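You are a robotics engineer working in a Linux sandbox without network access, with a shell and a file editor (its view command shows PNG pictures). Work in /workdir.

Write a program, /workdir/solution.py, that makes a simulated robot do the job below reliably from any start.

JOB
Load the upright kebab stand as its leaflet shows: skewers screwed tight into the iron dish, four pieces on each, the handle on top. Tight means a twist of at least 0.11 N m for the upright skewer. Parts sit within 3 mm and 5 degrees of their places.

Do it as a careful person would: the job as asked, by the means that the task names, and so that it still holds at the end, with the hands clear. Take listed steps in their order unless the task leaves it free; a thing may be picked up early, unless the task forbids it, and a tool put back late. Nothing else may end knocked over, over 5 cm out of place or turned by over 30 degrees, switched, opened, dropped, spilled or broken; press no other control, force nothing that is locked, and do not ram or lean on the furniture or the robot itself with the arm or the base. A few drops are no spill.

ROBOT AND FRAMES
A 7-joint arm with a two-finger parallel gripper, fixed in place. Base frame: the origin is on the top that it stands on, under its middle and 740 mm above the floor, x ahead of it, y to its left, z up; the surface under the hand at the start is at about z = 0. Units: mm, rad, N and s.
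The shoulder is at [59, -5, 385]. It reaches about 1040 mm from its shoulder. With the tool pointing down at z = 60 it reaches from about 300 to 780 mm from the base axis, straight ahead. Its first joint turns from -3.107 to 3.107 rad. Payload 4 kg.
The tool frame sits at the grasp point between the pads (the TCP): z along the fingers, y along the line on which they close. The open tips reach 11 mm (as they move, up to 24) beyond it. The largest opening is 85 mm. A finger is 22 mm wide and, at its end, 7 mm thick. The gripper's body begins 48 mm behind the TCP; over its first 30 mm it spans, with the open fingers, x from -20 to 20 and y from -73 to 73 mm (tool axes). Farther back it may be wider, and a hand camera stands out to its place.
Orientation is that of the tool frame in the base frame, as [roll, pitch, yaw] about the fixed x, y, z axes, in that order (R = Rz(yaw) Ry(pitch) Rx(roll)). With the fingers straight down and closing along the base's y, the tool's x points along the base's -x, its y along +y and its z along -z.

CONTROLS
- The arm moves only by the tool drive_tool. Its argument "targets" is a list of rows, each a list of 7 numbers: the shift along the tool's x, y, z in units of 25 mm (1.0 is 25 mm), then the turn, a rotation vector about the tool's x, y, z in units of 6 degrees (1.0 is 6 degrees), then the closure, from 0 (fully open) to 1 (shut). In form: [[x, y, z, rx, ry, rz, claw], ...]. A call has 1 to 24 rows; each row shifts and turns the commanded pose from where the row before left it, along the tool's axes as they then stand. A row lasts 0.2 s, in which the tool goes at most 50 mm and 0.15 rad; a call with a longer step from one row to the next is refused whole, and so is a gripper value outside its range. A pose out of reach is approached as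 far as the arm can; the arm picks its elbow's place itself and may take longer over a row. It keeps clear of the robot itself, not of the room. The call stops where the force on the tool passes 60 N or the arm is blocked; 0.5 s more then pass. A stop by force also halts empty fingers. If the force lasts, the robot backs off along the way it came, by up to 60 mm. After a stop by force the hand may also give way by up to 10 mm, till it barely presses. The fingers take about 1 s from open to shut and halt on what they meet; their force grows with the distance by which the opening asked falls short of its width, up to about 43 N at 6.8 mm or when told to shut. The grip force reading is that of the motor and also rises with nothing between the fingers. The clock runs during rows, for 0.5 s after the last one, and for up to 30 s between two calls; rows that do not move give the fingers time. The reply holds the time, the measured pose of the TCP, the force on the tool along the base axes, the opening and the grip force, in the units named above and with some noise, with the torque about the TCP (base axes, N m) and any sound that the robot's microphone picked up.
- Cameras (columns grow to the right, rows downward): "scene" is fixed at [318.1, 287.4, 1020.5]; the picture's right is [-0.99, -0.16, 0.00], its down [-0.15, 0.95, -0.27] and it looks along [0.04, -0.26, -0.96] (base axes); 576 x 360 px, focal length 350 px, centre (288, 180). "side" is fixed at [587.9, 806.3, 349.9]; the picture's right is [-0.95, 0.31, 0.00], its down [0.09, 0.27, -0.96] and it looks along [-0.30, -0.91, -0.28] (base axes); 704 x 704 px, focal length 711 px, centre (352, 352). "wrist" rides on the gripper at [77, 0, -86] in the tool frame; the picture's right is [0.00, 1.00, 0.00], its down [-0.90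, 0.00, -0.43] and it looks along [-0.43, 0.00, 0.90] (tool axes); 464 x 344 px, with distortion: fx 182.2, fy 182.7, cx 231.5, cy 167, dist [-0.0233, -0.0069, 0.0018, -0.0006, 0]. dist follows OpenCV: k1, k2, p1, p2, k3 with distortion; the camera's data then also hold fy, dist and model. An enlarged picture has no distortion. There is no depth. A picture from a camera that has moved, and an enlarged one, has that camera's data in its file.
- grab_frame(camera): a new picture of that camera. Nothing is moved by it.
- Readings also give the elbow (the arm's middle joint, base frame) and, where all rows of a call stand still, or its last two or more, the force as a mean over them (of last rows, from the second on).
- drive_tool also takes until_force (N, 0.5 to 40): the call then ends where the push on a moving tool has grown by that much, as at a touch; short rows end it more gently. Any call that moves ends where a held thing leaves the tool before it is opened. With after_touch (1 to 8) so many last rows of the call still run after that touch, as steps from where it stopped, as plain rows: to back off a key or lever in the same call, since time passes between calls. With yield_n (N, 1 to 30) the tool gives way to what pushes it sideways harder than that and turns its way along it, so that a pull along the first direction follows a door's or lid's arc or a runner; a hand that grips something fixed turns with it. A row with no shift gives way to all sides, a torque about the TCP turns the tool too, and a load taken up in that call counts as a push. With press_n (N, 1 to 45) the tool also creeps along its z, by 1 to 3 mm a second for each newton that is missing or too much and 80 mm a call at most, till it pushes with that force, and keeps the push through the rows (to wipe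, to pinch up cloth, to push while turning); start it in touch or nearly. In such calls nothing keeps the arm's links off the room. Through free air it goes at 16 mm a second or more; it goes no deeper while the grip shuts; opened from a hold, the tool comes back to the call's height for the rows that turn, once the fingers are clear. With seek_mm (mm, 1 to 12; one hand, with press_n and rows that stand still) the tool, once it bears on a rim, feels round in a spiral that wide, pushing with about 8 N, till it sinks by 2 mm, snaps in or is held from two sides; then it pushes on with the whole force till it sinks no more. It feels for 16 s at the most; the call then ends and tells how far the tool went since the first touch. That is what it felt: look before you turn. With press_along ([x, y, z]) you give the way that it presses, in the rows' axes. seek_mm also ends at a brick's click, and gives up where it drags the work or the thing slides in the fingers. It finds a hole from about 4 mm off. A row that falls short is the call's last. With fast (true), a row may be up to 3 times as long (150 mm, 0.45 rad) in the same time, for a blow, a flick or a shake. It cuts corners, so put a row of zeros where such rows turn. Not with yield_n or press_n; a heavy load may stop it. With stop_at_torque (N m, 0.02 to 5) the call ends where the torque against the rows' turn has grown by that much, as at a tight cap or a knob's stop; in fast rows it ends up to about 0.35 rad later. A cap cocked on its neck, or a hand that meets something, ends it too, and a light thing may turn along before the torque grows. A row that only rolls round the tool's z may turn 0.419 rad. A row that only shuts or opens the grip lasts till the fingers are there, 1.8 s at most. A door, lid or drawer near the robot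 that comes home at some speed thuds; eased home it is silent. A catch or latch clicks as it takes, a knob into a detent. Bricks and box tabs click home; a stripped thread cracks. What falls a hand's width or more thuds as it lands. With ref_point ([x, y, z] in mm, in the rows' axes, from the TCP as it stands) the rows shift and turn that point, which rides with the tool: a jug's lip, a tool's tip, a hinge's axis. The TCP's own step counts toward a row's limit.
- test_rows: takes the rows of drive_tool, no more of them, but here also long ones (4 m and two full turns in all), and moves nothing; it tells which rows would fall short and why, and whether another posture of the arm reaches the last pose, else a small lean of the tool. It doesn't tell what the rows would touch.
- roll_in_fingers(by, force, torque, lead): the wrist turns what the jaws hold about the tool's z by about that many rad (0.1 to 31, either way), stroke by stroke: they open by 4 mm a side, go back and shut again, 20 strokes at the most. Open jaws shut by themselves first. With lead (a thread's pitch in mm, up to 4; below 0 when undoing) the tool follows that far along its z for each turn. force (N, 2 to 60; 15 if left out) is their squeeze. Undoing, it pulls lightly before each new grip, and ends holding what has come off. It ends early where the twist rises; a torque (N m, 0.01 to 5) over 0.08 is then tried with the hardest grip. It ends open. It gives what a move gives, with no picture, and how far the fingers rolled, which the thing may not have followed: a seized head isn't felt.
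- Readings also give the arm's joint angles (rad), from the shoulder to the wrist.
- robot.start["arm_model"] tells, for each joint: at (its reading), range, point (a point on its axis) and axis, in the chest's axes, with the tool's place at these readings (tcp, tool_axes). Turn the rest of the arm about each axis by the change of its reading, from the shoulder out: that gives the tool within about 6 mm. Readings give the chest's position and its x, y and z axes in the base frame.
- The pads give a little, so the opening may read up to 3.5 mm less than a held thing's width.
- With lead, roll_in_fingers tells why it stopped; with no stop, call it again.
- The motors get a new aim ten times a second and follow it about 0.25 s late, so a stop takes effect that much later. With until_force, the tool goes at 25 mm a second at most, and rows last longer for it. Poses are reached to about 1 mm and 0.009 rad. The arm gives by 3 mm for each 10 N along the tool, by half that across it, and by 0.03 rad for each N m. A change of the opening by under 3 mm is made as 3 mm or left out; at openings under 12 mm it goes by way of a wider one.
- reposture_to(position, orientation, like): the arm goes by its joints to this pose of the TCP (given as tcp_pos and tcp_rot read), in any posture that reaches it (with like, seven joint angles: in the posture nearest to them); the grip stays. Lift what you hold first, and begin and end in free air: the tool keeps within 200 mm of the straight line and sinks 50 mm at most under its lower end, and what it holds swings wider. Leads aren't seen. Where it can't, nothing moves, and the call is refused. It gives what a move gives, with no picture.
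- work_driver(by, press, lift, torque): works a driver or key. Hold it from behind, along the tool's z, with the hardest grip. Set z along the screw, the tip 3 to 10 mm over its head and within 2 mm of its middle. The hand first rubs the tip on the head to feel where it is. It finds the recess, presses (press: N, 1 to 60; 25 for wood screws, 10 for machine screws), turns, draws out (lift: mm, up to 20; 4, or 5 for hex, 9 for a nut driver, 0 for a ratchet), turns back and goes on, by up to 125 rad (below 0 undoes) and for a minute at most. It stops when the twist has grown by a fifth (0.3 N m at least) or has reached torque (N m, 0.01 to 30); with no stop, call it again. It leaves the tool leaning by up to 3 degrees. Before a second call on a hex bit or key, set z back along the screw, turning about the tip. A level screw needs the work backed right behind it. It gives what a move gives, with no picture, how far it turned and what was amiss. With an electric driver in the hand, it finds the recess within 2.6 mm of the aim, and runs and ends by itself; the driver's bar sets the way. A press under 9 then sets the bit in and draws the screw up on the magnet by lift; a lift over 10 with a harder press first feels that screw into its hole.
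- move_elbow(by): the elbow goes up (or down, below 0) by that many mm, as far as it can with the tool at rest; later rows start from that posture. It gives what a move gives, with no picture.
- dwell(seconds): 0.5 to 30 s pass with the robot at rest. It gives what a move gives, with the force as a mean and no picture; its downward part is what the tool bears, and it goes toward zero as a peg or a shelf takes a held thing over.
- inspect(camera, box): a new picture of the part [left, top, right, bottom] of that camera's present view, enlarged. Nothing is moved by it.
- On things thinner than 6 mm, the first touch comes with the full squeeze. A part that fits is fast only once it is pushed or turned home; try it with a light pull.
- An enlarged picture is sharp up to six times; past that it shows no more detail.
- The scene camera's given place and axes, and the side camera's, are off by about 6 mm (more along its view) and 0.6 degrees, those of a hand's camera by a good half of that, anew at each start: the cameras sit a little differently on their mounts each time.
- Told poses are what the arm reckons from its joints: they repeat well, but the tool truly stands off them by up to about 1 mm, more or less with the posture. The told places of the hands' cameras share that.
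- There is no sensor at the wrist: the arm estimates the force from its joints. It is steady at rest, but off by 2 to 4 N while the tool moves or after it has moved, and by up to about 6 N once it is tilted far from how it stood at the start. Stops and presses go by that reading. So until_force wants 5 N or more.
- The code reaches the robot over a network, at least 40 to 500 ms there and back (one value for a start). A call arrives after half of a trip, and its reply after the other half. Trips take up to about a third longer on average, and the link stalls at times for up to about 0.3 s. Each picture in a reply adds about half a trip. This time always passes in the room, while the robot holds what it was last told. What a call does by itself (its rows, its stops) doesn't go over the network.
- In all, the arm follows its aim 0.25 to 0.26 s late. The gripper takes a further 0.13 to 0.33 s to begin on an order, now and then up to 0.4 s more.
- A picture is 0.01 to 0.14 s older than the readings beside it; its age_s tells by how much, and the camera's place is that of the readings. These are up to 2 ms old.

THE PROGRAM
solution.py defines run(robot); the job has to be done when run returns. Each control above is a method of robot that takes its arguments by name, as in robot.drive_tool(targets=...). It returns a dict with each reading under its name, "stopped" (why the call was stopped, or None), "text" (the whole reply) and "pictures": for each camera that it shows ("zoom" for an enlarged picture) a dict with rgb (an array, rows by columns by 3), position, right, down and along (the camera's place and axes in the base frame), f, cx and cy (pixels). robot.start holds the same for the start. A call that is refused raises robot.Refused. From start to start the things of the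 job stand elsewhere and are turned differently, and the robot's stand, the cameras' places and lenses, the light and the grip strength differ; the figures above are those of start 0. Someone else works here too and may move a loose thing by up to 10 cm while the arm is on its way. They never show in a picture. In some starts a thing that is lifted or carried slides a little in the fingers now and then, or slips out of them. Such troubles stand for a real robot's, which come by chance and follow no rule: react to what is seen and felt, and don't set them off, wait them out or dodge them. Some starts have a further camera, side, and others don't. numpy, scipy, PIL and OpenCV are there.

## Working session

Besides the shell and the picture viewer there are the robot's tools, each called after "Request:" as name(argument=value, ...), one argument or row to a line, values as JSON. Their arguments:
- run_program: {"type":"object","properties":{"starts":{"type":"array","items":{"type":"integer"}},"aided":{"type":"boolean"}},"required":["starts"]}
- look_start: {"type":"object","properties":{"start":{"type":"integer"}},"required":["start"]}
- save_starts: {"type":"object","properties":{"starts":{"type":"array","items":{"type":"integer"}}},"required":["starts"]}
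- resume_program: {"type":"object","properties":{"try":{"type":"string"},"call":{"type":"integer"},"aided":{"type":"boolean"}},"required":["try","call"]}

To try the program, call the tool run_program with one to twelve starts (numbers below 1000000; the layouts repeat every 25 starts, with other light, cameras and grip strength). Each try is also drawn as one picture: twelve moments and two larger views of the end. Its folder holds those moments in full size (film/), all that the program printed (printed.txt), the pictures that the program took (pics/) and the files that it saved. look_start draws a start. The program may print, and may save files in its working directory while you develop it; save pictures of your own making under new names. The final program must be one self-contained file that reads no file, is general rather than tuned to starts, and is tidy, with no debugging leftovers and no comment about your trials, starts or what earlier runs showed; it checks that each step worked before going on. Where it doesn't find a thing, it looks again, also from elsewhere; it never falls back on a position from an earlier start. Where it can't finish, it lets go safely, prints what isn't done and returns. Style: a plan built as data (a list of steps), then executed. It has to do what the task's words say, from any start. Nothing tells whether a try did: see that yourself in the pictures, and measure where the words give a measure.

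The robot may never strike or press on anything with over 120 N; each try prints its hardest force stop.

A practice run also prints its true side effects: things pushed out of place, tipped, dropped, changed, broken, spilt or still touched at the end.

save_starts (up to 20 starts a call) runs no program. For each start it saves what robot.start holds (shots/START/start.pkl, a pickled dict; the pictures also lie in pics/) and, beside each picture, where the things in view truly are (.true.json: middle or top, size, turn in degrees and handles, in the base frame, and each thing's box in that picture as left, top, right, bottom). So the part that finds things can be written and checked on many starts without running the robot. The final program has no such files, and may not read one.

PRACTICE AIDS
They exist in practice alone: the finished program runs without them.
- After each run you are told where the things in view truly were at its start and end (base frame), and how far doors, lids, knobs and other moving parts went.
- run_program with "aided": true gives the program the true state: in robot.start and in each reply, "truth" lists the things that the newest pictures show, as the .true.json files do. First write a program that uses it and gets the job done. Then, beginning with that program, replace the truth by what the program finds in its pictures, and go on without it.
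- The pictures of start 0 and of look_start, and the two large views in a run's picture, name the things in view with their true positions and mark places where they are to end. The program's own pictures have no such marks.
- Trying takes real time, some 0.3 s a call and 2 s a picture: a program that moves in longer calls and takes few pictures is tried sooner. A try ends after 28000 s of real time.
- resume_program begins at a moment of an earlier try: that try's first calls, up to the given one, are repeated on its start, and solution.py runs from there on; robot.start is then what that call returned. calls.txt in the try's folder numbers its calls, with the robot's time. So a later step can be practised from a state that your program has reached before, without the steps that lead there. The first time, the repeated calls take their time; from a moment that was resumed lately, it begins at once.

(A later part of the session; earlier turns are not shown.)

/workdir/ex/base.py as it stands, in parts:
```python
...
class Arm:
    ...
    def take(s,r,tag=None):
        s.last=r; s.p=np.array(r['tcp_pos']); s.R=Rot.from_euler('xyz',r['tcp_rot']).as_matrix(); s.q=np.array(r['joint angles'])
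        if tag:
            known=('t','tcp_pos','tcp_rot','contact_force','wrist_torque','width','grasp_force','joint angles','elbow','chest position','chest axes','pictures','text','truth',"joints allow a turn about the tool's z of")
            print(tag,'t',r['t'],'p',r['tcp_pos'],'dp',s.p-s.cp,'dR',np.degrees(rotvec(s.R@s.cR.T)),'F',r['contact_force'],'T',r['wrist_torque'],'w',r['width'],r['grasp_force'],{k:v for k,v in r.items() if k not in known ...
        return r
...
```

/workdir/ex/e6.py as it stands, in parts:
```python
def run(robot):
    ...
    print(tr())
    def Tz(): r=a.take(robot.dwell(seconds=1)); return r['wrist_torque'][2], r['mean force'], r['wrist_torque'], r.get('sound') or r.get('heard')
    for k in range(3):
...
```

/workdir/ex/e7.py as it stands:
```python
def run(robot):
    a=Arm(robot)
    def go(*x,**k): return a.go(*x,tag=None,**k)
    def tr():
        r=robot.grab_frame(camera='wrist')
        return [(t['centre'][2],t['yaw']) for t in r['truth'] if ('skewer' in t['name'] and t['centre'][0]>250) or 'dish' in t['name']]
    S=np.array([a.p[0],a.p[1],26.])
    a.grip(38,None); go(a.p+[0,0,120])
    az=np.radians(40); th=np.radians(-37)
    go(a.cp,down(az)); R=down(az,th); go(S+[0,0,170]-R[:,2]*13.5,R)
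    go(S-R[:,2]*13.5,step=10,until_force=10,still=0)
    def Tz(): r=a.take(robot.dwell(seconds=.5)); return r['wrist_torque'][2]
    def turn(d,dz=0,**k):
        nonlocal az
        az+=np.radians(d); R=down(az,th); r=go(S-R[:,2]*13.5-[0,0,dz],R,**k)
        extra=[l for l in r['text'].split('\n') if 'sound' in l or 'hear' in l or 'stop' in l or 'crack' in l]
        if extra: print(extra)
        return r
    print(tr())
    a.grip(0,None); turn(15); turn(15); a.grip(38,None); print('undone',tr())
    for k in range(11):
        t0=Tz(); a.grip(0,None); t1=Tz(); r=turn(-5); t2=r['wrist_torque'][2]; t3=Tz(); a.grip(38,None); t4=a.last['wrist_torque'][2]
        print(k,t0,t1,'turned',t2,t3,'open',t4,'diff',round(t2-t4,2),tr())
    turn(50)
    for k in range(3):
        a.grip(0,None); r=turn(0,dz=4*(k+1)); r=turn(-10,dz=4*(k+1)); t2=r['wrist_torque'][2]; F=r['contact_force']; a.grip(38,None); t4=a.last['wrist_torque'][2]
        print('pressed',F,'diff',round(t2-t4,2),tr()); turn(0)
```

View /workdir/v/a.png

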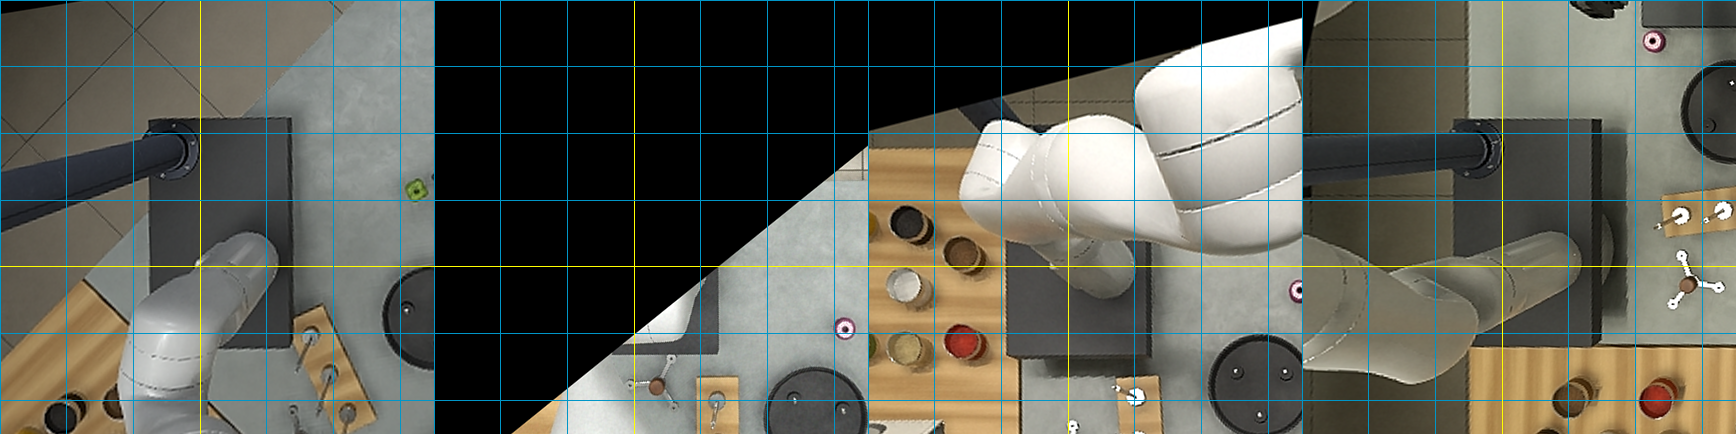

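```bash
cd /workdir; mkdir -p src; python3 - <<'EOF'
import pickle,numpy as np
from scipy.spatial.transform import Rotation as Rot
P=[];A=[]
for s in range(25):
    st=pickle.load(open(f'shots/{s}/start.pkl','rb')); c=st['pictures']['wrist']; R=Rot.from_euler('xyz',st['tcp_rot']).as_matrix()
    P.append(R.T@(c['position']-st['tcp_pos'])); A.append(R.T@np.c_[c['right'],c['down'],c['along']])
    if s<4: print(c['f'],c['fy'],c['cx'],c['cy'],c['dist'],c['rgb'].shape)
print(np.mean(P,0),np.std(P,0));print(np.mean(A,0).round(5),np.std(A,0).max())
EOF
cat > src/s1_geom.py <<'EOF'


# --------------------------------------------------------------------------
# Geometry
# --------------------------------------------------------------------------

UP = np.array([0.0, 0.0, 1.0])
DEG = np.pi / 180


def unit(v):
    v = np.asarray(v, float)
    return v / np.maximum(np.linalg.norm(v, axis=-1, keepdims=True), 1e-12)


def norm(v):
    return float(np.linalg.norm(v))


def rot(vector):
    return cv2.Rodrigues(np.asarray(vector, float))[0]


def rotvec(matrix):
    return Rotation.from_matrix(matrix).as_rotvec()


def spin(angle):
    return rot(UP * angle)


def heading(angle):
    return np.array([np.cos(angle), np.sin(angle), 0.0])


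def bearing(v):
    return float(np.arctan2(v[1], v[0]))


def wrap(angle, period=2 * np.pi):
    return (angle + period / 2) % period - period / 2


def angle_between(a, b):
    return float(np.arccos(np.clip(unit(a) @ unit(b), -1, 1)))


def swing(a, b):
    """The least rotation that takes direction a to direction b."""
    return rot(unit(np.cross(a, b)) * angle_between(a, b))


def at_height(point, z):
    return np.array([point[0], point[1], z], float)


class Pose:
    """A rigid placement: position p and axes R (columns)."""

    def __init__(self, p=(0, 0, 0), R=None):
        self.p = np.array(p, float)
        self.R = np.eye(3) if R is None else np.array(R, float)

    def __matmul__(self, other):
        return Pose(self.p + self.R @ other.p, self.R @ other.R)

    def __call__(self, points):
        return np.asarray(points, float) @ self.R.T + self.p

    def local(self, points):
        return (np.asarray(points, float) - self.p) @ self.R

    def inverse(self):
        return Pose(-self.R.T @ self.p, self.R.T)

    def shifted(self, by):
        return Pose(self.p + by, self.R)

    def raised(self, by):
        return self.shifted(UP * by)

    def turned(self, R, about):
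        return Pose(about + R @ (self.p - about), R @ self.R)

    def nudged(self, change):
        """Shifted by change[:3] and turned about itself by change[3:]."""
        return Pose(self.p + change[:3], rot(change[3:6]) @ self.R)

    @property
    def axis(self):
        return self.R[:, 2]

    @property
    def yaw(self):
        return bearing(self.R[:, 0])

    @property
    def tilt(self):
        return angle_between(self.axis, UP)


def hand_axes(azimuth, lean=0.0):
    """Tool axes with the fingers down and closing level.

    The camera is on the side of the azimuth; a positive lean moves the wrist
    to that side, so that the camera comes lower.
    """
    x = heading(azimuth)
    return np.column_stack([x, np.cross(-UP, x), -UP]) @ rot([0, -lean, 0])


def hand_at(point, axes, depth=0.0):
    """The tool pose that has the point so deep along its fingers."""
    return Pose(point - axes[:, 2] * depth, axes)


class Solid:
    """An obstacle: a box, a cylinder or a ring, grown by a margin."""

    def __init__(self, shape, pose, half, grow=0.0):
        self.shape, self.pose, self.grow = shape, pose, grow
        self.half = np.array(half, float)

    def distance(self, points):
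        q = self.pose.local(points)
        if self.shape == "box":
            over = np.abs(q) - self.half
        else:
            radial = np.hypot(q[..., 0], q[..., 1]) - self.half[0]
            if self.shape == "ring":
                radial = np.abs(radial) - self.half[1]
            over = np.stack([radial, np.abs(q[..., 2]) - self.half[-1]], -1)
        outside = np.sqrt((np.maximum(over, 0) ** 2).sum(-1))
        return outside + np.minimum(over.max(-1), 0) - self.grow


def post(pose, radius, low, high, grow=0.0):
    """A cylinder along the pose's z axis."""
    return Solid("cylinder", pose @ Pose([0, 0, (low + high) / 2]), [radius, (high - low) / 2], grow)


def block(pose, low, high, grow=0.0):
    low, high = np.array(low, float), np.array(high, float)
    return Solid("box", pose @ Pose((low + high) / 2), (high - low) / 2, grow)


def balls_in_box(low, high, largest=9.0):
    """Balls (x, y, z, radius) that line a box from within."""
    low, high = np.minimum(low, high), np.maximum(low, high)
    radius = min(largest, (high - low).min() / 2)
    counts = np.ceil((high - low - 2 * radius) / (1.6 * radius) - 1e-6).astype(int) + 1
    index = np.indices(counts).reshape(3, -1).T
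    index = index[((index == 0) | (index == counts - 1)).any(1)]
    centres = low + radius + index / np.maximum(counts - 1, 1) * (high - low - 2 * radius)
    return np.column_stack([centres, np.full(len(centres), radius)])


def balls_along(start, end, radius):
    count = int(norm(np.subtract(end, start)) / max(radius, 6)) + 2
    return np.column_stack([np.linspace(start, end, count), np.full(count, radius)])


def clearance(poses, balls, solids, enough=40.0):
    """For each pose, the least gap between the balls it carries and the solids."""
    R = np.array([pose.R for pose in poses])
    p = np.array([pose.p for pose in poses])
    centres = balls[:, :3] @ R.transpose(0, 2, 1) + p[:, None]
    middle = centres.mean(1)
    reach = (np.linalg.norm(balls[:, :3] - balls[:, :3].mean(0), axis=1) + balls[:, 3]).max()
    gaps = np.full(len(poses), enough)
    for solid in solids:
        near = solid.distance(middle) < reach + enough
        if near.any():
            gaps[near] = np.minimum(gaps[near], (solid.distance(centres[near]) - balls[:, 3]).min(1))
    return gaps
EOF
cat > src/s2_arm.py <<'EOF'


# --------------------------------------------------------------------------
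# The arm: reach, the hand's outline, and moves
# --------------------------------------------------------------------------

SHOULDER = np.array([60.0, 0.0, 385.0])
UPPER_ARM, FOREARM, HAND_LENGTH = 420.8, 314.3, 309.5
WRIST_REACH = (255.0, 722.0)
FULL_OPENING = 85.0
PAD_LENGTH, PAD_HALF_WIDTH, PAD_THICKNESS = 37.5, 11.0, 7.0
PALM = 48.0
ROBOT_SOLIDS = [
    block(Pose(), [-85, -122, 0], [132, 225, 104]),
    post(Pose([60, 0, 0]), 62, 0, 460),
    post(Pose([-50, 175, 0]), 50, 0, 1200),
]


class Trouble(Exception):
    """An attempt at a step did not work out."""


def tip_depth(opening):
    """How far the finger tips reach beyond the TCP at this opening."""
    return float(np.sqrt(57.5 ** 2 - (opening / 2 - 5.7) ** 2) - 33.0)


@functools.lru_cache(maxsize=None)
def hand_balls(opening):
    """The hand at this opening, as balls in the tool frame."""
    y, tip = opening / 2, tip_depth(opening)
    knuckle = 60 + opening * 0.16
    parts = [
        balls_in_box([-20, -42, -104], [20, 42, -62], 20),
        balls_in_box([-20, -24, -70], [20, 24, -PALM]),
        balls_in_box([-54, -20, -122], [-30, 20, -83]),
        balls_in_box([31, -47, -164], [77, 47, -141], 12),
        balls_along([0, 0, -135], [0, 0, -260], 40),
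        balls_along([40, 0, -122], [70, 0, -106], 9),
        [[80, 0, -100, 21], [0, 0, -HAND_LENGTH, 62]],
    ]
    for side in (-1, 1):
        parts += [
            balls_in_box([-PAD_HALF_WIDTH, side * y, tip - PAD_LENGTH],
                         [PAD_HALF_WIDTH, side * (y + PAD_THICKNESS), tip]),
            balls_in_box([-7.5, side * (y + 3), tip - 42], [7.5, side * (y + 13), tip - 6]),
            balls_in_box([-16, side * y, tip - 58], [16, side * (y + 31), tip - 40]),
        ]
        for x in (-8, 8):
            parts.append(balls_along([x, side * (y + 23), tip - 52], [x, side * (knuckle - 8), -82], 9))
            parts.append(balls_along([1.5 * x, side * (y + 7), tip - 48], [1.5 * x, side * 13, -75], 8))
    return np.vstack(parts)


def wrist_of(pose):
    return pose.p - pose.axis * HAND_LENGTH


def arm_plane(wrist):
    """Joints 1, 2 and 4 with the elbow on top, the forearm's direction and the elbow's axis."""
    to_wrist = wrist - SHOULDER
    turn, span = bearing(to_wrist), norm(to_wrist)
    elbow = np.arccos(np.clip((span ** 2 - UPPER_ARM ** 2 - FOREARM ** 2) / (2 * UPPER_ARM * FOREARM), -1, 1))
    shoulder = np.arccos(to_wrist[2] / span) - np.arctan2(FOREARM * np.sin(elbow), UPPER_ARM + FOREARM * np.cos(elbow))
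    forearm = heading(turn) * np.sin(shoulder + elbow) + UP * np.cos(shoulder + elbow)
    return (turn, shoulder, elbow), forearm, heading(turn + np.pi / 2)


def untwisted_axes(wrist, direction):
    """The tool's axes when it points this way and is not rolled against the forearm."""
    _, forearm, across = arm_plane(wrist)
    x = np.cross(forearm, across)
    return swing(forearm, direction) @ np.column_stack([x, np.cross(forearm, x), forearm])


def twist_of(pose):
    relative = untwisted_axes(wrist_of(pose), pose.axis).T @ pose.R
    return -bearing(relative[:, 0])


def posture(pose):
    """Joint angles that roughly reach the pose with the elbow on top."""
    (turn, shoulder, elbow), forearm, across = arm_plane(wrist_of(pose))
    hinge = np.cross(forearm, pose.axis)
    side = 1.0 if hinge @ across >= 0 else -1.0
    bend = side * angle_between(forearm, pose.axis)
    roll = np.arctan2(side * hinge @ np.cross(across, forearm), side * hinge @ across)
    roll *= min(1.0, abs(bend) / 0.35)
    return np.array([turn, shoulder, 0.0, elbow, roll, bend, twist_of(pose) - roll])


def reachable(pose, slack=0.0):
    to_wrist = wrist_of(pose) - SHOULDER
    if not WRIST_REACH[0] - slack <= norm(to_wrist) <= WRIST_REACH[1] + slack or norm(to_wrist[:2]) < 170:
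        return False
    q = np.abs(posture(pose))
    return bool(q[0] < 2.9 and q[1] < 2.0 and q[5] < 1.9 and q[6] < 2.85 + slack / 40)


def between(start, end):
    """Poses from start to end that keep the wrist in reach and joint 7 within its range."""
    wrists = wrist_of(start), wrist_of(end)
    twists = twist_of(start), twist_of(end)
    turn = abs(twists[1] - twists[0]) + angle_between(start.axis, end.axis)
    count = int(max(norm(wrists[1] - wrists[0]) / 20, turn / 0.1)) + 1
    nearest = min(260.0, *(norm((w - SHOULDER)[:2]) for w in wrists))
    poses = []
    for s in np.arange(1, count) / count:
        wrist = wrists[0] + s * (wrists[1] - wrists[0]) - SHOULDER
        least = np.sqrt(max(nearest ** 2, WRIST_REACH[0] ** 2 - wrist[2] ** 2))
        wrist[:2] = unit(wrist[:2]) * max(norm(wrist[:2]), least)
        direction = unit(start.axis + s * (end.axis - start.axis))
        axes = untwisted_axes(wrist + SHOULDER, direction) @ spin(-twists[0] - s * (twists[1] - twists[0]))
        poses.append(Pose(wrist + SHOULDER + direction * HAND_LENGTH, axes))
    return poses + [end]


def blend(start, end, share):
    return Pose(start.p + share * (end.p - start.p), start.R @ rot(rotvec(start.R.T @ end.R) * share))


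def straight(start, end, step=15.0):
    count = int(max(norm(end.p - start.p) / step, norm(rotvec(start.R.T @ end.R)) / 0.1)) + 1
    return [blend(start, end, (k + 1) / count) for k in range(count)]


class Arm:
    """Moves the hand through the known obstacles and keeps the latest readings."""

    def __init__(self, robot, solids):
        self.robot, self.solids = robot, solids
        self.load = None
        self.read(robot.start)
        self.closure = float(np.clip(1 - self.opening / FULL_OPENING, 0, 1))

    def read(self, reply):
        self.reply = reply
        self.pose = Pose(reply["tcp_pos"], Rotation.from_euler("xyz", reply["tcp_rot"]).as_matrix())
        self.joints = np.array(reply["joint angles"])
        self.opening = reply["width"]
        self.force = np.array(reply.get("mean force", reply["contact_force"]))
        self.torque = np.array(reply["wrist_torque"])
        return reply["stopped"]

    def balls(self, opening=None, load=None):
        """The hand, with what it carries."""
        balls = hand_balls(round(min(FULL_OPENING, self.opening if opening is None else opening)))
        load = self.load if load is None else load
        return balls if load is None else np.vstack([balls, load])

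    def rows(self, path, step):
        """Rows of drive_tool that follow the path from where the tool is, starting and ending gently."""
        path = [self.pose] + path
        effort = np.cumsum([0.0] + [max(norm(b.p - a.p) / step, norm(rotvec(a.R.T @ b.R)) / 0.125, 1e-6)
                                    for a, b in zip(path, path[1:])])
        shares = np.ones(int(effort[-1]) + 1)
        if len(shares) > 2 and step > 10:
            shares = np.concatenate([[0.4], shares, [0.4]])
        rows, last = [], self.pose
        for place in np.interp(np.cumsum(shares) / shares.sum() * effort[-1], effort, np.arange(len(path))):
            k = min(int(place), len(path) - 2)
            pose = blend(path[k], path[k + 1], place - k)
            change = last.inverse() @ pose
            rows.append([*(change.p / 25).tolist(), *(rotvec(change.R) / (6 * DEG)).tolist(), self.closure])
            last = pose
        return rows

    def can_follow(self, path):
        """Asks the robot whether its joints allow the path."""
        rows = self.rows(path, 40.0)
        group = len(rows) // 24 + 1
        merged = []
        for first in range(0, len(rows), group):
            change = Pose()
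            for row in rows[first:first + group]:
                change = change @ Pose(np.array(row[:3]) * 25, rot(np.array(row[3:6]) * 6 * DEG))
            merged.append([*(change.p / 25).tolist(), *(rotvec(change.R) / (6 * DEG)).tolist(), self.closure])
        reply = self.robot.test_rows(targets=merged)
        return "would fall short" not in reply

    def follow(self, path, step=35.0, **guard):
        """Drives along the path; returns why it stopped early, if it did."""
        rows = self.rows(path, step)
        if not guard:
            rows.append([0, 0, 0, 0, 0, 0, self.closure])
        for first in range(0, len(rows), 24):
            stopped = self.read(self.robot.drive_tool(targets=rows[first:first + 24], **guard))
            if stopped:
                return stopped
        return None

    def line(self, goal, step=25.0, **guard):
        return self.follow(straight(self.pose, goal), step, **guard)

    def settle(self, goal, within=0.25):
        """Takes out what is left of the tool's error."""
        for _ in range(4):
            if norm(goal.p - self.pose.p) < within and norm(rotvec(self.pose.R.T @ goal.R)) < 0.012 * within + 0.002:
                break
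            self.follow([goal, goal])

    def rest(self, seconds=0.5):
        self.read(self.robot.dwell(seconds=seconds))

    def grip(self, opening):
        self.closure = float(np.clip(1 - opening / FULL_OPENING, 0, 1))
        self.read(self.robot.drive_tool(targets=[[0, 0, 0, 0, 0, 0, self.closure]] * 3))

    def route(self, goal, margin):
        """A clear path to the goal: the direct one, or else the lowest one that goes over things."""
        balls, solids = self.balls(), self.solids()
        ends = clearance([self.pose, goal], balls, solids)
        for height in (0, 60, 100, 140, 180, 220, 260, 300, 340, 380, 420):
            over = [self.lifted(pose, height) for pose in (self.pose, goal)]
            rise = straight(self.pose, over[0]) if over[0] is not self.pose else []
            fall = straight(over[1], goal) if over[1] is not goal else []
            across = between(*over)
            if not all(reachable(pose, 5) for pose in across + fall):
                continue
            gaps = [clearance(part, balls, solids).min() if part else margin for part in (rise, across, fall)]
            if (gaps[0] >= min(ends[0], 3) - 3 and gaps[2] >= min(ends[1], 3) - 1
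                    and gaps[1] >= min(margin, max(ends.min(), 0.4 * margin) - 0.5)):
                return rise + across + fall
        raise Trouble("no clear way for the hand")

    @staticmethod
    def lifted(pose, height):
        """The pose raised to this height, drawn inward where the arm would not reach."""
        if pose.p[2] >= height:
            return pose
        pose = pose.raised(height - pose.p[2])
        to_wrist = wrist_of(pose) - SHOULDER
        allowed = np.sqrt(max((WRIST_REACH[1] - 2) ** 2 - to_wrist[2] ** 2, 0))
        return pose.shifted(-heading(bearing(to_wrist)) * max(0, norm(to_wrist[:2]) - allowed))

    def straighten(self):
        """Brings the elbow back on top, with the hand in free air."""
        balls, solids = self.balls(), self.solids()
        for height in (0, 200, 260, 320, 380):
            pose = self.lifted(self.pose, height)
            if clearance([pose.raised(-30)], balls, solids)[0] > 30:
                break
        if pose is not self.pose:
            self.line(pose)
        try:
            self.read(self.robot.reposture_to(position=self.reply["tcp_pos"], orientation=self.reply["tcp_rot"],
                                              like=posture(self.pose).tolist()))
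        except self.robot.Refused:
            pass

    def travel(self, goal, margin=20.0, then=()):
        """Goes to the goal through free air, in a posture from which the poses after it can be reached."""
        crooked = abs(self.joints[2]) > 0.9 or abs(self.joints[4]) > 2.0
        for fresh in (crooked, True):
            if fresh:
                self.straighten()
            path = self.route(goal, margin)
            if self.can_follow(path + list(then)):
                break
        else:
            self.jump(goal, margin)
            path = self.route(goal, margin)
            if not self.can_follow(path + list(then)):
                raise Trouble("the arm cannot get there")
        stopped = self.follow(path)
        if stopped or norm(self.pose.p - goal.p) > 5:
            raise Trouble(f"the hand did not arrive ({stopped})")

    def jump(self, goal, margin):
        """Goes high over the goal and takes up the posture that suits it."""
        high = self.lifted(goal, 330)
        self.follow(self.route(high, margin))
        try:
            self.read(self.robot.reposture_to(position=high.p.tolist(), like=posture(high).tolist(),
                                              orientation=Rotation.from_matrix(high.R).as_euler("xyz").tolist()))
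        except self.robot.Refused as refusal:
            raise Trouble(f"the arm cannot get there ({refusal})") from refusal
EOF
```

```text
182.2 182.7 231.5 167.0 [-0.0233 -0.0069  0.0018 -0.0006  0.    ] (344, 464, 3)
182.2 182.7 231.5 167.0 [-0.0233 -0.0069  0.0018 -0.0006  0.    ] (344, 464, 3)
182.2 182.7 231.5 167.0 [-0.0233 -0.0069  0.0018 -0.0006  0.    ] (344, 464, 3)
182.2 182.7 231.5 167.0 [-0.0233 -0.0069  0.0018 -0.0006  0.    ] (344, 464, 3)
[ 76.92873193   0.12457258 -86.37515807] [0.64407541 0.47880629 0.21969335]
[[-1.0000e-04 -9.0261e-01 -4.3047e-01]
 [ 1.0000e+00 -5.0000e-05 -1.8000e-04]
 [ 1.5000e-04 -4.3047e-01  9.0261e-01]] 0.0011699356679388702
```

```bash
cd /workdir; python3 - <<'EOF'
import pickle,numpy as np
from scipy.spatial.transform import Rotation as Rot
np.set_printoptions(precision=2,suppress=True,linewidth=170)
A0=np.array([[0,-.90261,-.43047],[1,0,0],[0,-.43047,.90261]])
for f in ('runs/004_start0/log.pkl','runs/005_start0/log.pkl'):
  for e in pickle.load(open(f,'rb')):
    if e['camera']=='wrist':
        c=e['pic']; R=e['R']; print(R.T@(c['position']-e['p']), np.degrees(Rot.from_matrix(R.T@np.c_[c['right'],c['down'],c['along']]@A0.T).as_rotvec()),end=' | ')
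print()
for s in range(25):
    st=pickle.load(open(f'shots/{s}/start.pkl','rb')); c=st['pictures']['wrist']; R=Rot.from_euler('xyz',st['tcp_rot']).as_matrix()
    print(R.T@(c['position']-st['tcp_pos']),np.degrees(Rot.from_matrix(R.T@np.c_[c['right'],c['down'],c['along']]@A0.T).as_rotvec()),end=' | ')
EOF
```

```text
[ 76.83  -0.38 -86.65] [-0.01  0.03  0.05] | [ 76.73  -0.41 -86.65] [-0.01  0.03  0.04] | [ 76.65  -0.29 -86.3 ] [-0.01 -0.08  0.02] | [ 76.7   -0.09 -86.5 ] [-0.02 -0.1  -0.02] | [ 76.48  -0.21 -86.4 ] [ 0.03 -0.05 -0.  ] | [ 76.46  -0.38 -86.35] [-0.06 -0.07  0.09] | [ 76.81  -0.47 -86.55] [-0.04 -0.03  0.12] | [ 76.24  -0.65 -86.35] [-0.02 -0.01  0.05] | [ 76.62  -0.33 -86.45] [-0.02  0.02  0.06] | [ 76.62  -0.23 -86.35] [-0.01  0.02  0.05] | [ 76.32  -0.26 -86.25] [0.02 0.   0.06] | [ 76.41  -0.14 -86.35] [-0.03 -0.01  0.02] | [ 76.7   -0.44 -86.1 ] [-0.04 -0.09  0.07] | [ 76.42  -0.24 -86.25] [-0.03 -0.04  0.06] | [ 76.52  -0.24 -86.25] [-0.03 -0.03  0.05] | 
[ 76.8   -0.37 -86.2 ] [-0.04 -0.05  0.01] | [ 77.    -0.43 -86.6 ] [ 0.03 -0.02  0.04] | [ 76.6    0.39 -86.  ] [-0.05 -0.02  0.08] | [ 76.23   0.64 -86.45] [-0.06  0.06 -0.03] | [ 77.3   0.1 -86.5] [ 0.05  0.   -0.02] | [ 76.4   0.7 -86.5] [-0.06 -0.   -0.01] | [ 77.2   -0.33 -86.4 ] [-0.01  0.07  0.05] | [ 79.3    0.22 -85.5 ] [ 0.12 -0.1  -0.  ] | [ 77.61   0.41 -86.48] [-0.14 -0.05  0.06] | [ 76.4   -0.21 -86.5 ] [ 0.04 -0.06 -0.04] | [ 77.23   0.3  -86.56] [ 0.06  0.06 -0.06] | [ 76.9    0.51 -86.3 ] [ 0.07 -0.02 -0.04] | [ 77.5    0.17 -86.5 ] [0.02 0.02 0.07] | [ 76.3    0.67 -86.4 ] [-0.02  0.05 -0.02] | [ 77.    0.6 -86.5] [0.   0.04 0.08] | [ 76.2    0.02 -86.4 ] [0.01 0.   0.02] | [ 77.    -0.08 -86.3 ] [ 0.02  0.09 -0.01] | [ 76.1   0.5 -86.4] [ 0.03  0.03 -0.01] | [ 76.7   1.1 -86.4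] [ 0.11 -0.07  0.03] | [ 77.24  -0.64 -86.49] [-0.06 -0.09 -0.07] | [ 76.8   -0.59 -86.4 ] [-0.02 -0.04  0.06] | [ 76.5    0.52 -86.5 ] [-0.   -0.05  0.01] | [ 77.2   -0.77 -86.2 ] [-0.08  0.08  0.03] | [ 76.4    0.01 -86.4 ] [ 0.02  0.04 -0.16] | [ 77.3  -0.3 -86.5] [0.17 0.04 0.07] | 
```

```bash
cd /workdir && ls && wc -l src/*.py && cat src/s1_geom.py
```

```text
ex
m1.py
m2.py
mont.py
pics
runs
shots
solution.py
src
start0
truths.txt
v
  175 src/s1_geom.py
  278 src/s2_arm.py
  453 total


# --------------------------------------------------------------------------
# Geometry
# --------------------------------------------------------------------------

UP = np.array([0.0, 0.0, 1.0])
DEG = np.pi / 180


def unit(v):
    v = np.asarray(v, float)
    return v / np.maximum(np.linalg.norm(v, axis=-1, keepdims=True), 1e-12)


def norm(v):
    return float(np.linalg.norm(v))


def rot(vector):
    return cv2.Rodrigues(np.asarray(vector, float))[0]


def rotvec(matrix):
    return Rotation.from_matrix(matrix).as_rotvec()


def spin(angle):
    return rot(UP * angle)


def heading(angle):
    return np.array([np.cos(angle), np.sin(angle), 0.0])


def bearing(v):
    return float(np.arctan2(v[1], v[0]))


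def wrap(angle, period=2 * np.pi):
    return (angle + period / 2) % period - period / 2


def angle_between(a, b):
    return float(np.arccos(np.clip(unit(a) @ unit(b), -1, 1)))


def swing(a, b):
    """The least rotation that takes direction a to direction b."""
    return rot(unit(np.cross(a, b)) * angle_between(a, b))


def at_height(point, z):
    return np.array([point[0], point[1], z], float)


class Pose:
    """A rigid placement: position p and axes R (columns)."""

    def __init__(self, p=(0, 0, 0), R=None):
        self.p = np.array(p, float)
        self.R = np.eye(3) if R is None else np.array(R, float)

    def __matmul__(self, other):
        return Pose(self.p + self.R @ other.p, self.R @ other.R)

    def __call__(self, points):
        return np.asarray(points, float) @ self.R.T + self.p

    def local(self, points):
        return (np.asarray(points, float) - self.p) @ self.R

    def inverse(self):
        return Pose(-self.R.T @ self.p, self.R.T)

    def shifted(self, by):
        return Pose(self.p + by, self.R)

    def raised(self, by):
        return self.shifted(UP * by)

    def turned(self, R, about):
        return Pose(about + R @ (self.p - about), R @ self.R)

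    def nudged(self, change):
        """Shifted by change[:3] and turned about itself by change[3:]."""
        return Pose(self.p + change[:3], rot(change[3:6]) @ self.R)

    @property
    def axis(self):
        return self.R[:, 2]

    @property
    def yaw(self):
        return bearing(self.R[:, 0])

    @property
    def tilt(self):
        return angle_between(self.axis, UP)


def hand_axes(azimuth, lean=0.0):
    """Tool axes with the fingers down and closing level.

    The camera is on the side of the azimuth; a positive lean moves the wrist
    to that side, so that the camera comes lower.
    """
    x = heading(azimuth)
    return np.column_stack([x, np.cross(-UP, x), -UP]) @ rot([0, -lean, 0])


def hand_at(point, axes, depth=0.0):
    """The tool pose that has the point so deep along its fingers."""
    return Pose(point - axes[:, 2] * depth, axes)


class Solid:
    """An obstacle: a box, a cylinder or a ring, grown by a margin."""

    def __init__(self, shape, pose, half, grow=0.0):
        self.shape, self.pose, self.grow = shape, pose, grow
        self.half = np.array(half, float)

    def distance(self, points):
        q = self.pose.local(points)
        if self.shape == "box":
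            over = np.abs(q) - self.half
        else:
            radial = np.hypot(q[..., 0], q[..., 1]) - self.half[0]
            if self.shape == "ring":
                radial = np.abs(radial) - self.half[1]
            over = np.stack([radial, np.abs(q[..., 2]) - self.half[-1]], -1)
        outside = np.sqrt((np.maximum(over, 0) ** 2).sum(-1))
        return outside + np.minimum(over.max(-1), 0) - self.grow


def post(pose, radius, low, high, grow=0.0):
    """A cylinder along the pose's z axis."""
    return Solid("cylinder", pose @ Pose([0, 0, (low + high) / 2]), [radius, (high - low) / 2], grow)


def block(pose, low, high, grow=0.0):
    low, high = np.array(low, float), np.array(high, float)
    return Solid("box", pose @ Pose((low + high) / 2), (high - low) / 2, grow)


def balls_in_box(low, high, largest=9.0):
    """Balls (x, y, z, radius) that line a box from within."""
    low, high = np.minimum(low, high), np.maximum(low, high)
    radius = min(largest, (high - low).min() / 2)
    counts = np.ceil((high - low - 2 * radius) / (1.6 * radius) - 1e-6).astype(int) + 1
    index = np.indices(counts).reshape(3, -1).T
    index = index[((index == 0) | (index == counts - 1)).any(1)]
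    centres = low + radius + index / np.maximum(counts - 1, 1) * (high - low - 2 * radius)
    return np.column_stack([centres, np.full(len(centres), radius)])


def balls_along(start, end, radius):
    count = int(norm(np.subtract(end, start)) / max(radius, 6)) + 2
    return np.column_stack([np.linspace(start, end, count), np.full(count, radius)])


def clearance(poses, balls, solids, enough=40.0):
    """For each pose, the least gap between the balls it carries and the solids."""
    R = np.array([pose.R for pose in poses])
    p = np.array([pose.p for pose in poses])
    centres = balls[:, :3] @ R.transpose(0, 2, 1) + p[:, None]
    middle = centres.mean(1)
    reach = (np.linalg.norm(balls[:, :3] - balls[:, :3].mean(0), axis=1) + balls[:, 3]).max()
    gaps = np.full(len(poses), enough)
    for solid in solids:
        near = solid.distance(middle) < reach + enough
        if near.any():
            gaps[near] = np.minimum(gaps[near], (solid.distance(centres[near]) - balls[:, 3]).min(1))
    return gaps
```

```bash
cd /workdir && cat src/s2_arm.py
```

```text
# --------------------------------------------------------------------------
# The arm: reach, the hand's outline, and moves
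# --------------------------------------------------------------------------

SHOULDER = np.array([60.0, 0.0, 385.0])
UPPER_ARM, FOREARM, HAND_LENGTH = 420.8, 314.3, 309.5
WRIST_REACH = (255.0, 722.0)
FULL_OPENING = 85.0
PAD_LENGTH, PAD_HALF_WIDTH, PAD_THICKNESS = 37.5, 11.0, 7.0
PALM = 48.0
ROBOT_SOLIDS = [
    block(Pose(), [-85, -122, 0], [132, 225, 104]),
    post(Pose([60, 0, 0]), 62, 0, 460),
    post(Pose([-50, 175, 0]), 50, 0, 1200),
]


class Trouble(Exception):
    """An attempt at a step did not work out."""


def tip_depth(opening):
    """How far the finger tips reach beyond the TCP at this opening."""
    return float(np.sqrt(57.5 ** 2 - (opening / 2 - 5.7) ** 2) - 33.0)


@functools.lru_cache(maxsize=None)
def hand_balls(opening):
    """The hand at this opening, as balls in the tool frame."""
    y, tip = opening / 2, tip_depth(opening)
    knuckle = 60 + opening * 0.16
    parts = [
        balls_in_box([-20, -42, -104], [20, 42, -62], 20),
        balls_in_box([-20, -24, -70], [20, 24, -PALM]),
        balls_in_box([-54, -20, -122], [-30, 20, -83]),
        balls_in_box([31, -47, -164], [77, 47, -141], 12),
        balls_along([0, 0, -135], [0, 0, -260], 40),
        balls_along([40, 0, -122], [70, 0, -106], 9),
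        [[80, 0, -100, 21], [0, 0, -HAND_LENGTH, 62]],
    ]
    for side in (-1, 1):
        parts += [
            balls_in_box([-PAD_HALF_WIDTH, side * y, tip - PAD_LENGTH],
                         [PAD_HALF_WIDTH, side * (y + PAD_THICKNESS), tip]),
            balls_in_box([-7.5, side * (y + 3), tip - 42], [7.5, side * (y + 13), tip - 6]),
            balls_in_box([-16, side * y, tip - 58], [16, side * (y + 31), tip - 40]),
        ]
        for x in (-8, 8):
            parts.append(balls_along([x, side * (y + 23), tip - 52], [x, side * (knuckle - 8), -82], 9))
            parts.append(balls_along([1.5 * x, side * (y + 7), tip - 48], [1.5 * x, side * 13, -75], 8))
    return np.vstack(parts)


def wrist_of(pose):
    return pose.p - pose.axis * HAND_LENGTH


def arm_plane(wrist):
    """Joints 1, 2 and 4 with the elbow on top, the forearm's direction and the elbow's axis."""
    to_wrist = wrist - SHOULDER
    turn, span = bearing(to_wrist), norm(to_wrist)
    elbow = np.arccos(np.clip((span ** 2 - UPPER_ARM ** 2 - FOREARM ** 2) / (2 * UPPER_ARM * FOREARM), -1, 1))
    shoulder = np.arccos(to_wrist[2] / span) - np.arctan2(FOREARM * np.sin(elbow), UPPER_ARM + FOREARM * np.cos(elbow))
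    forearm = heading(turn) * np.sin(shoulder + elbow) + UP * np.cos(shoulder + elbow)
    return (turn, shoulder, elbow), forearm, heading(turn + np.pi / 2)


def untwisted_axes(wrist, direction):
    """The tool's axes when it points this way and is not rolled against the forearm."""
    _, forearm, across = arm_plane(wrist)
    x = np.cross(forearm, across)
    return swing(forearm, direction) @ np.column_stack([x, np.cross(forearm, x), forearm])


def twist_of(pose):
    relative = untwisted_axes(wrist_of(pose), pose.axis).T @ pose.R
    return -bearing(relative[:, 0])


def posture(pose):
    """Joint angles that roughly reach the pose with the elbow on top."""
    (turn, shoulder, elbow), forearm, across = arm_plane(wrist_of(pose))
    hinge = np.cross(forearm, pose.axis)
    side = 1.0 if hinge @ across >= 0 else -1.0
    bend = side * angle_between(forearm, pose.axis)
    roll = np.arctan2(side * hinge @ np.cross(across, forearm), side * hinge @ across)
    roll *= min(1.0, abs(bend) / 0.35)
    return np.array([turn, shoulder, 0.0, elbow, roll, bend, twist_of(pose) - roll])


def reachable(pose, slack=0.0):
    to_wrist = wrist_of(pose) - SHOULDER
    if not WRIST_REACH[0] - slack <= norm(to_wrist) <= WRIST_REACH[1] + slack or norm(to_wrist[:2]) < 170:
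        return False
    q = np.abs(posture(pose))
    return bool(q[0] < 2.9 and q[1] < 2.0 and q[5] < 1.9 and q[6] < 2.85 + slack / 40)


def between(start, end):
    """Poses from start to end that keep the wrist in reach and joint 7 within its range."""
    wrists = wrist_of(start), wrist_of(end)
    twists = twist_of(start), twist_of(end)
    turn = abs(twists[1] - twists[0]) + angle_between(start.axis, end.axis)
    count = int(max(norm(wrists[1] - wrists[0]) / 20, turn / 0.1)) + 1
    nearest = min(260.0, *(norm((w - SHOULDER)[:2]) for w in wrists))
    poses = []
    for s in np.arange(1, count) / count:
        wrist = wrists[0] + s * (wrists[1] - wrists[0]) - SHOULDER
        least = np.sqrt(max(nearest ** 2, WRIST_REACH[0] ** 2 - wrist[2] ** 2))
        wrist[:2] = unit(wrist[:2]) * max(norm(wrist[:2]), least)
        direction = unit(start.axis + s * (end.axis - start.axis))
        axes = untwisted_axes(wrist + SHOULDER, direction) @ spin(-twists[0] - s * (twists[1] - twists[0]))
        poses.append(Pose(wrist + SHOULDER + direction * HAND_LENGTH, axes))
    return poses + [end]


def blend(start, end, share):
    return Pose(start.p + share * (end.p - start.p), start.R @ rot(rotvec(start.R.T @ end.R) * share))


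def straight(start, end, step=15.0):
    count = int(max(norm(end.p - start.p) / step, norm(rotvec(start.R.T @ end.R)) / 0.1)) + 1
    return [blend(start, end, (k + 1) / count) for k in range(count)]


class Arm:
    """Moves the hand through the known obstacles and keeps the latest readings."""

    def __init__(self, robot, solids):
        self.robot, self.solids = robot, solids
        self.load = None
        self.read(robot.start)
        self.closure = float(np.clip(1 - self.opening / FULL_OPENING, 0, 1))

    def read(self, reply):
        self.reply = reply
        self.pose = Pose(reply["tcp_pos"], Rotation.from_euler("xyz", reply["tcp_rot"]).as_matrix())
        self.joints = np.array(reply["joint angles"])
        self.opening = reply["width"]
        self.force = np.array(reply.get("mean force", reply["contact_force"]))
        self.torque = np.array(reply["wrist_torque"])
        return reply["stopped"]

    def balls(self, opening=None, load=None):
        """The hand, with what it carries."""
        balls = hand_balls(round(min(FULL_OPENING, self.opening if opening is None else opening)))
        load = self.load if load is None else load
        return balls if load is None else np.vstack([balls, load])

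    def rows(self, path, step):
        """Rows of drive_tool that follow the path from where the tool is, starting and ending gently."""
        path = [self.pose] + path
        effort = np.cumsum([0.0] + [max(norm(b.p - a.p) / step, norm(rotvec(a.R.T @ b.R)) / 0.125, 1e-6)
                                    for a, b in zip(path, path[1:])])
        shares = np.ones(int(effort[-1]) + 1)
        if len(shares) > 2 and step > 10:
            shares = np.concatenate([[0.4], shares, [0.4]])
        rows, last = [], self.pose
        for place in np.interp(np.cumsum(shares) / shares.sum() * effort[-1], effort, np.arange(len(path))):
            k = min(int(place), len(path) - 2)
            pose = blend(path[k], path[k + 1], place - k)
            change = last.inverse() @ pose
            rows.append([*(change.p / 25).tolist(), *(rotvec(change.R) / (6 * DEG)).tolist(), self.closure])
            last = pose
        return rows

    def can_follow(self, path):
        """Asks the robot whether its joints allow the path."""
        rows = self.rows(path, 40.0)
        group = len(rows) // 24 + 1
        merged = []
        for first in range(0, len(rows), group):
            change = Pose()
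            for row in rows[first:first + group]:
                change = change @ Pose(np.array(row[:3]) * 25, rot(np.array(row[3:6]) * 6 * DEG))
            merged.append([*(change.p / 25).tolist(), *(rotvec(change.R) / (6 * DEG)).tolist(), self.closure])
        reply = self.robot.test_rows(targets=merged)
        return "would fall short" not in reply

    def follow(self, path, step=35.0, **guard):
        """Drives along the path; returns why it stopped early, if it did."""
        rows = self.rows(path, step)
        if not guard:
            rows.append([0, 0, 0, 0, 0, 0, self.closure])
        for first in range(0, len(rows), 24):
            stopped = self.read(self.robot.drive_tool(targets=rows[first:first + 24], **guard))
            if stopped:
                return stopped
        return None

    def line(self, goal, step=25.0, **guard):
        return self.follow(straight(self.pose, goal), step, **guard)

    def settle(self, goal, within=0.25):
        """Takes out what is left of the tool's error."""
        for _ in range(4):
            if norm(goal.p - self.pose.p) < within and norm(rotvec(self.pose.R.T @ goal.R)) < 0.012 * within + 0.002:
                break
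            self.follow([goal, goal])

    def rest(self, seconds=0.5):
        self.read(self.robot.dwell(seconds=seconds))

    def grip(self, opening):
        self.closure = float(np.clip(1 - opening / FULL_OPENING, 0, 1))
        self.read(self.robot.drive_tool(targets=[[0, 0, 0, 0, 0, 0, self.closure]] * 3))

    def route(self, goal, margin):
        """A clear path to the goal: the direct one, or else the lowest one that goes over things."""
        balls, solids = self.balls(), self.solids()
        ends = clearance([self.pose, goal], balls, solids)
        for height in (0, 60, 100, 140, 180, 220, 260, 300, 340, 380, 420):
            over = [self.lifted(pose, height) for pose in (self.pose, goal)]
            rise = straight(self.pose, over[0]) if over[0] is not self.pose else []
            fall = straight(over[1], goal) if over[1] is not goal else []
            across = between(*over)
            if not all(reachable(pose, 5) for pose in across + fall):
                continue
            gaps = [clearance(part, balls, solids).min() if part else margin for part in (rise, across, fall)]
            if (gaps[0] >= min(ends[0], 3) - 3 and gaps[2] >= min(ends[1], 3) - 1
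                    and gaps[1] >= min(margin, max(ends.min(), 0.4 * margin) - 0.5)):
                return rise + across + fall
        raise Trouble("no clear way for the hand")

    @staticmethod
    def lifted(pose, height):
        """The pose raised to this height, drawn inward where the arm would not reach."""
        if pose.p[2] >= height:
            return pose
        pose = pose.raised(height - pose.p[2])
        to_wrist = wrist_of(pose) - SHOULDER
        allowed = np.sqrt(max((WRIST_REACH[1] - 2) ** 2 - to_wrist[2] ** 2, 0))
        return pose.shifted(-heading(bearing(to_wrist)) * max(0, norm(to_wrist[:2]) - allowed))

    def straighten(self):
        """Brings the elbow back on top, with the hand in free air."""
        balls, solids = self.balls(), self.solids()
        for height in (0, 200, 260, 320, 380):
            pose = self.lifted(self.pose, height)
            if clearance([pose.raised(-30)], balls, solids)[0] > 30:
                break
        if pose is not self.pose:
            self.line(pose)
        try:
            self.read(self.robot.reposture_to(position=self.reply["tcp_pos"], orientation=self.reply["tcp_rot"],
                                              like=posture(self.pose).tolist()))
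        except self.robot.Refused:
            pass

    def travel(self, goal, margin=20.0, then=()):
        """Goes to the goal through free air, in a posture from which the poses after it can be reached."""
        crooked = abs(self.joints[2]) > 0.9 or abs(self.joints[4]) > 2.0
        for fresh in (crooked, True):
            if fresh:
                self.straighten()
            path = self.route(goal, margin)
            if self.can_follow(path + list(then)):
                break
        else:
            self.jump(goal, margin)
            path = self.route(goal, margin)
            if not self.can_follow(path + list(then)):
                raise Trouble("the arm cannot get there")
        stopped = self.follow(path)
        if stopped or norm(self.pose.p - goal.p) > 5:
            raise Trouble(f"the hand did not arrive ({stopped})")

    def jump(self, goal, margin):
        """Goes high over the goal and takes up the posture that suits it."""
        high = self.lifted(goal, 330)
        self.follow(self.route(high, margin))
        try:
            self.read(self.robot.reposture_to(position=high.p.tolist(), like=posture(high).tolist(),
                                              orientation=Rotation.from_matrix(high.R).as_euler("xyz").tolist()))
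        except self.robot.Refused as refusal:
            raise Trouble(f"the arm cannot get there ({refusal})") from refusal
```

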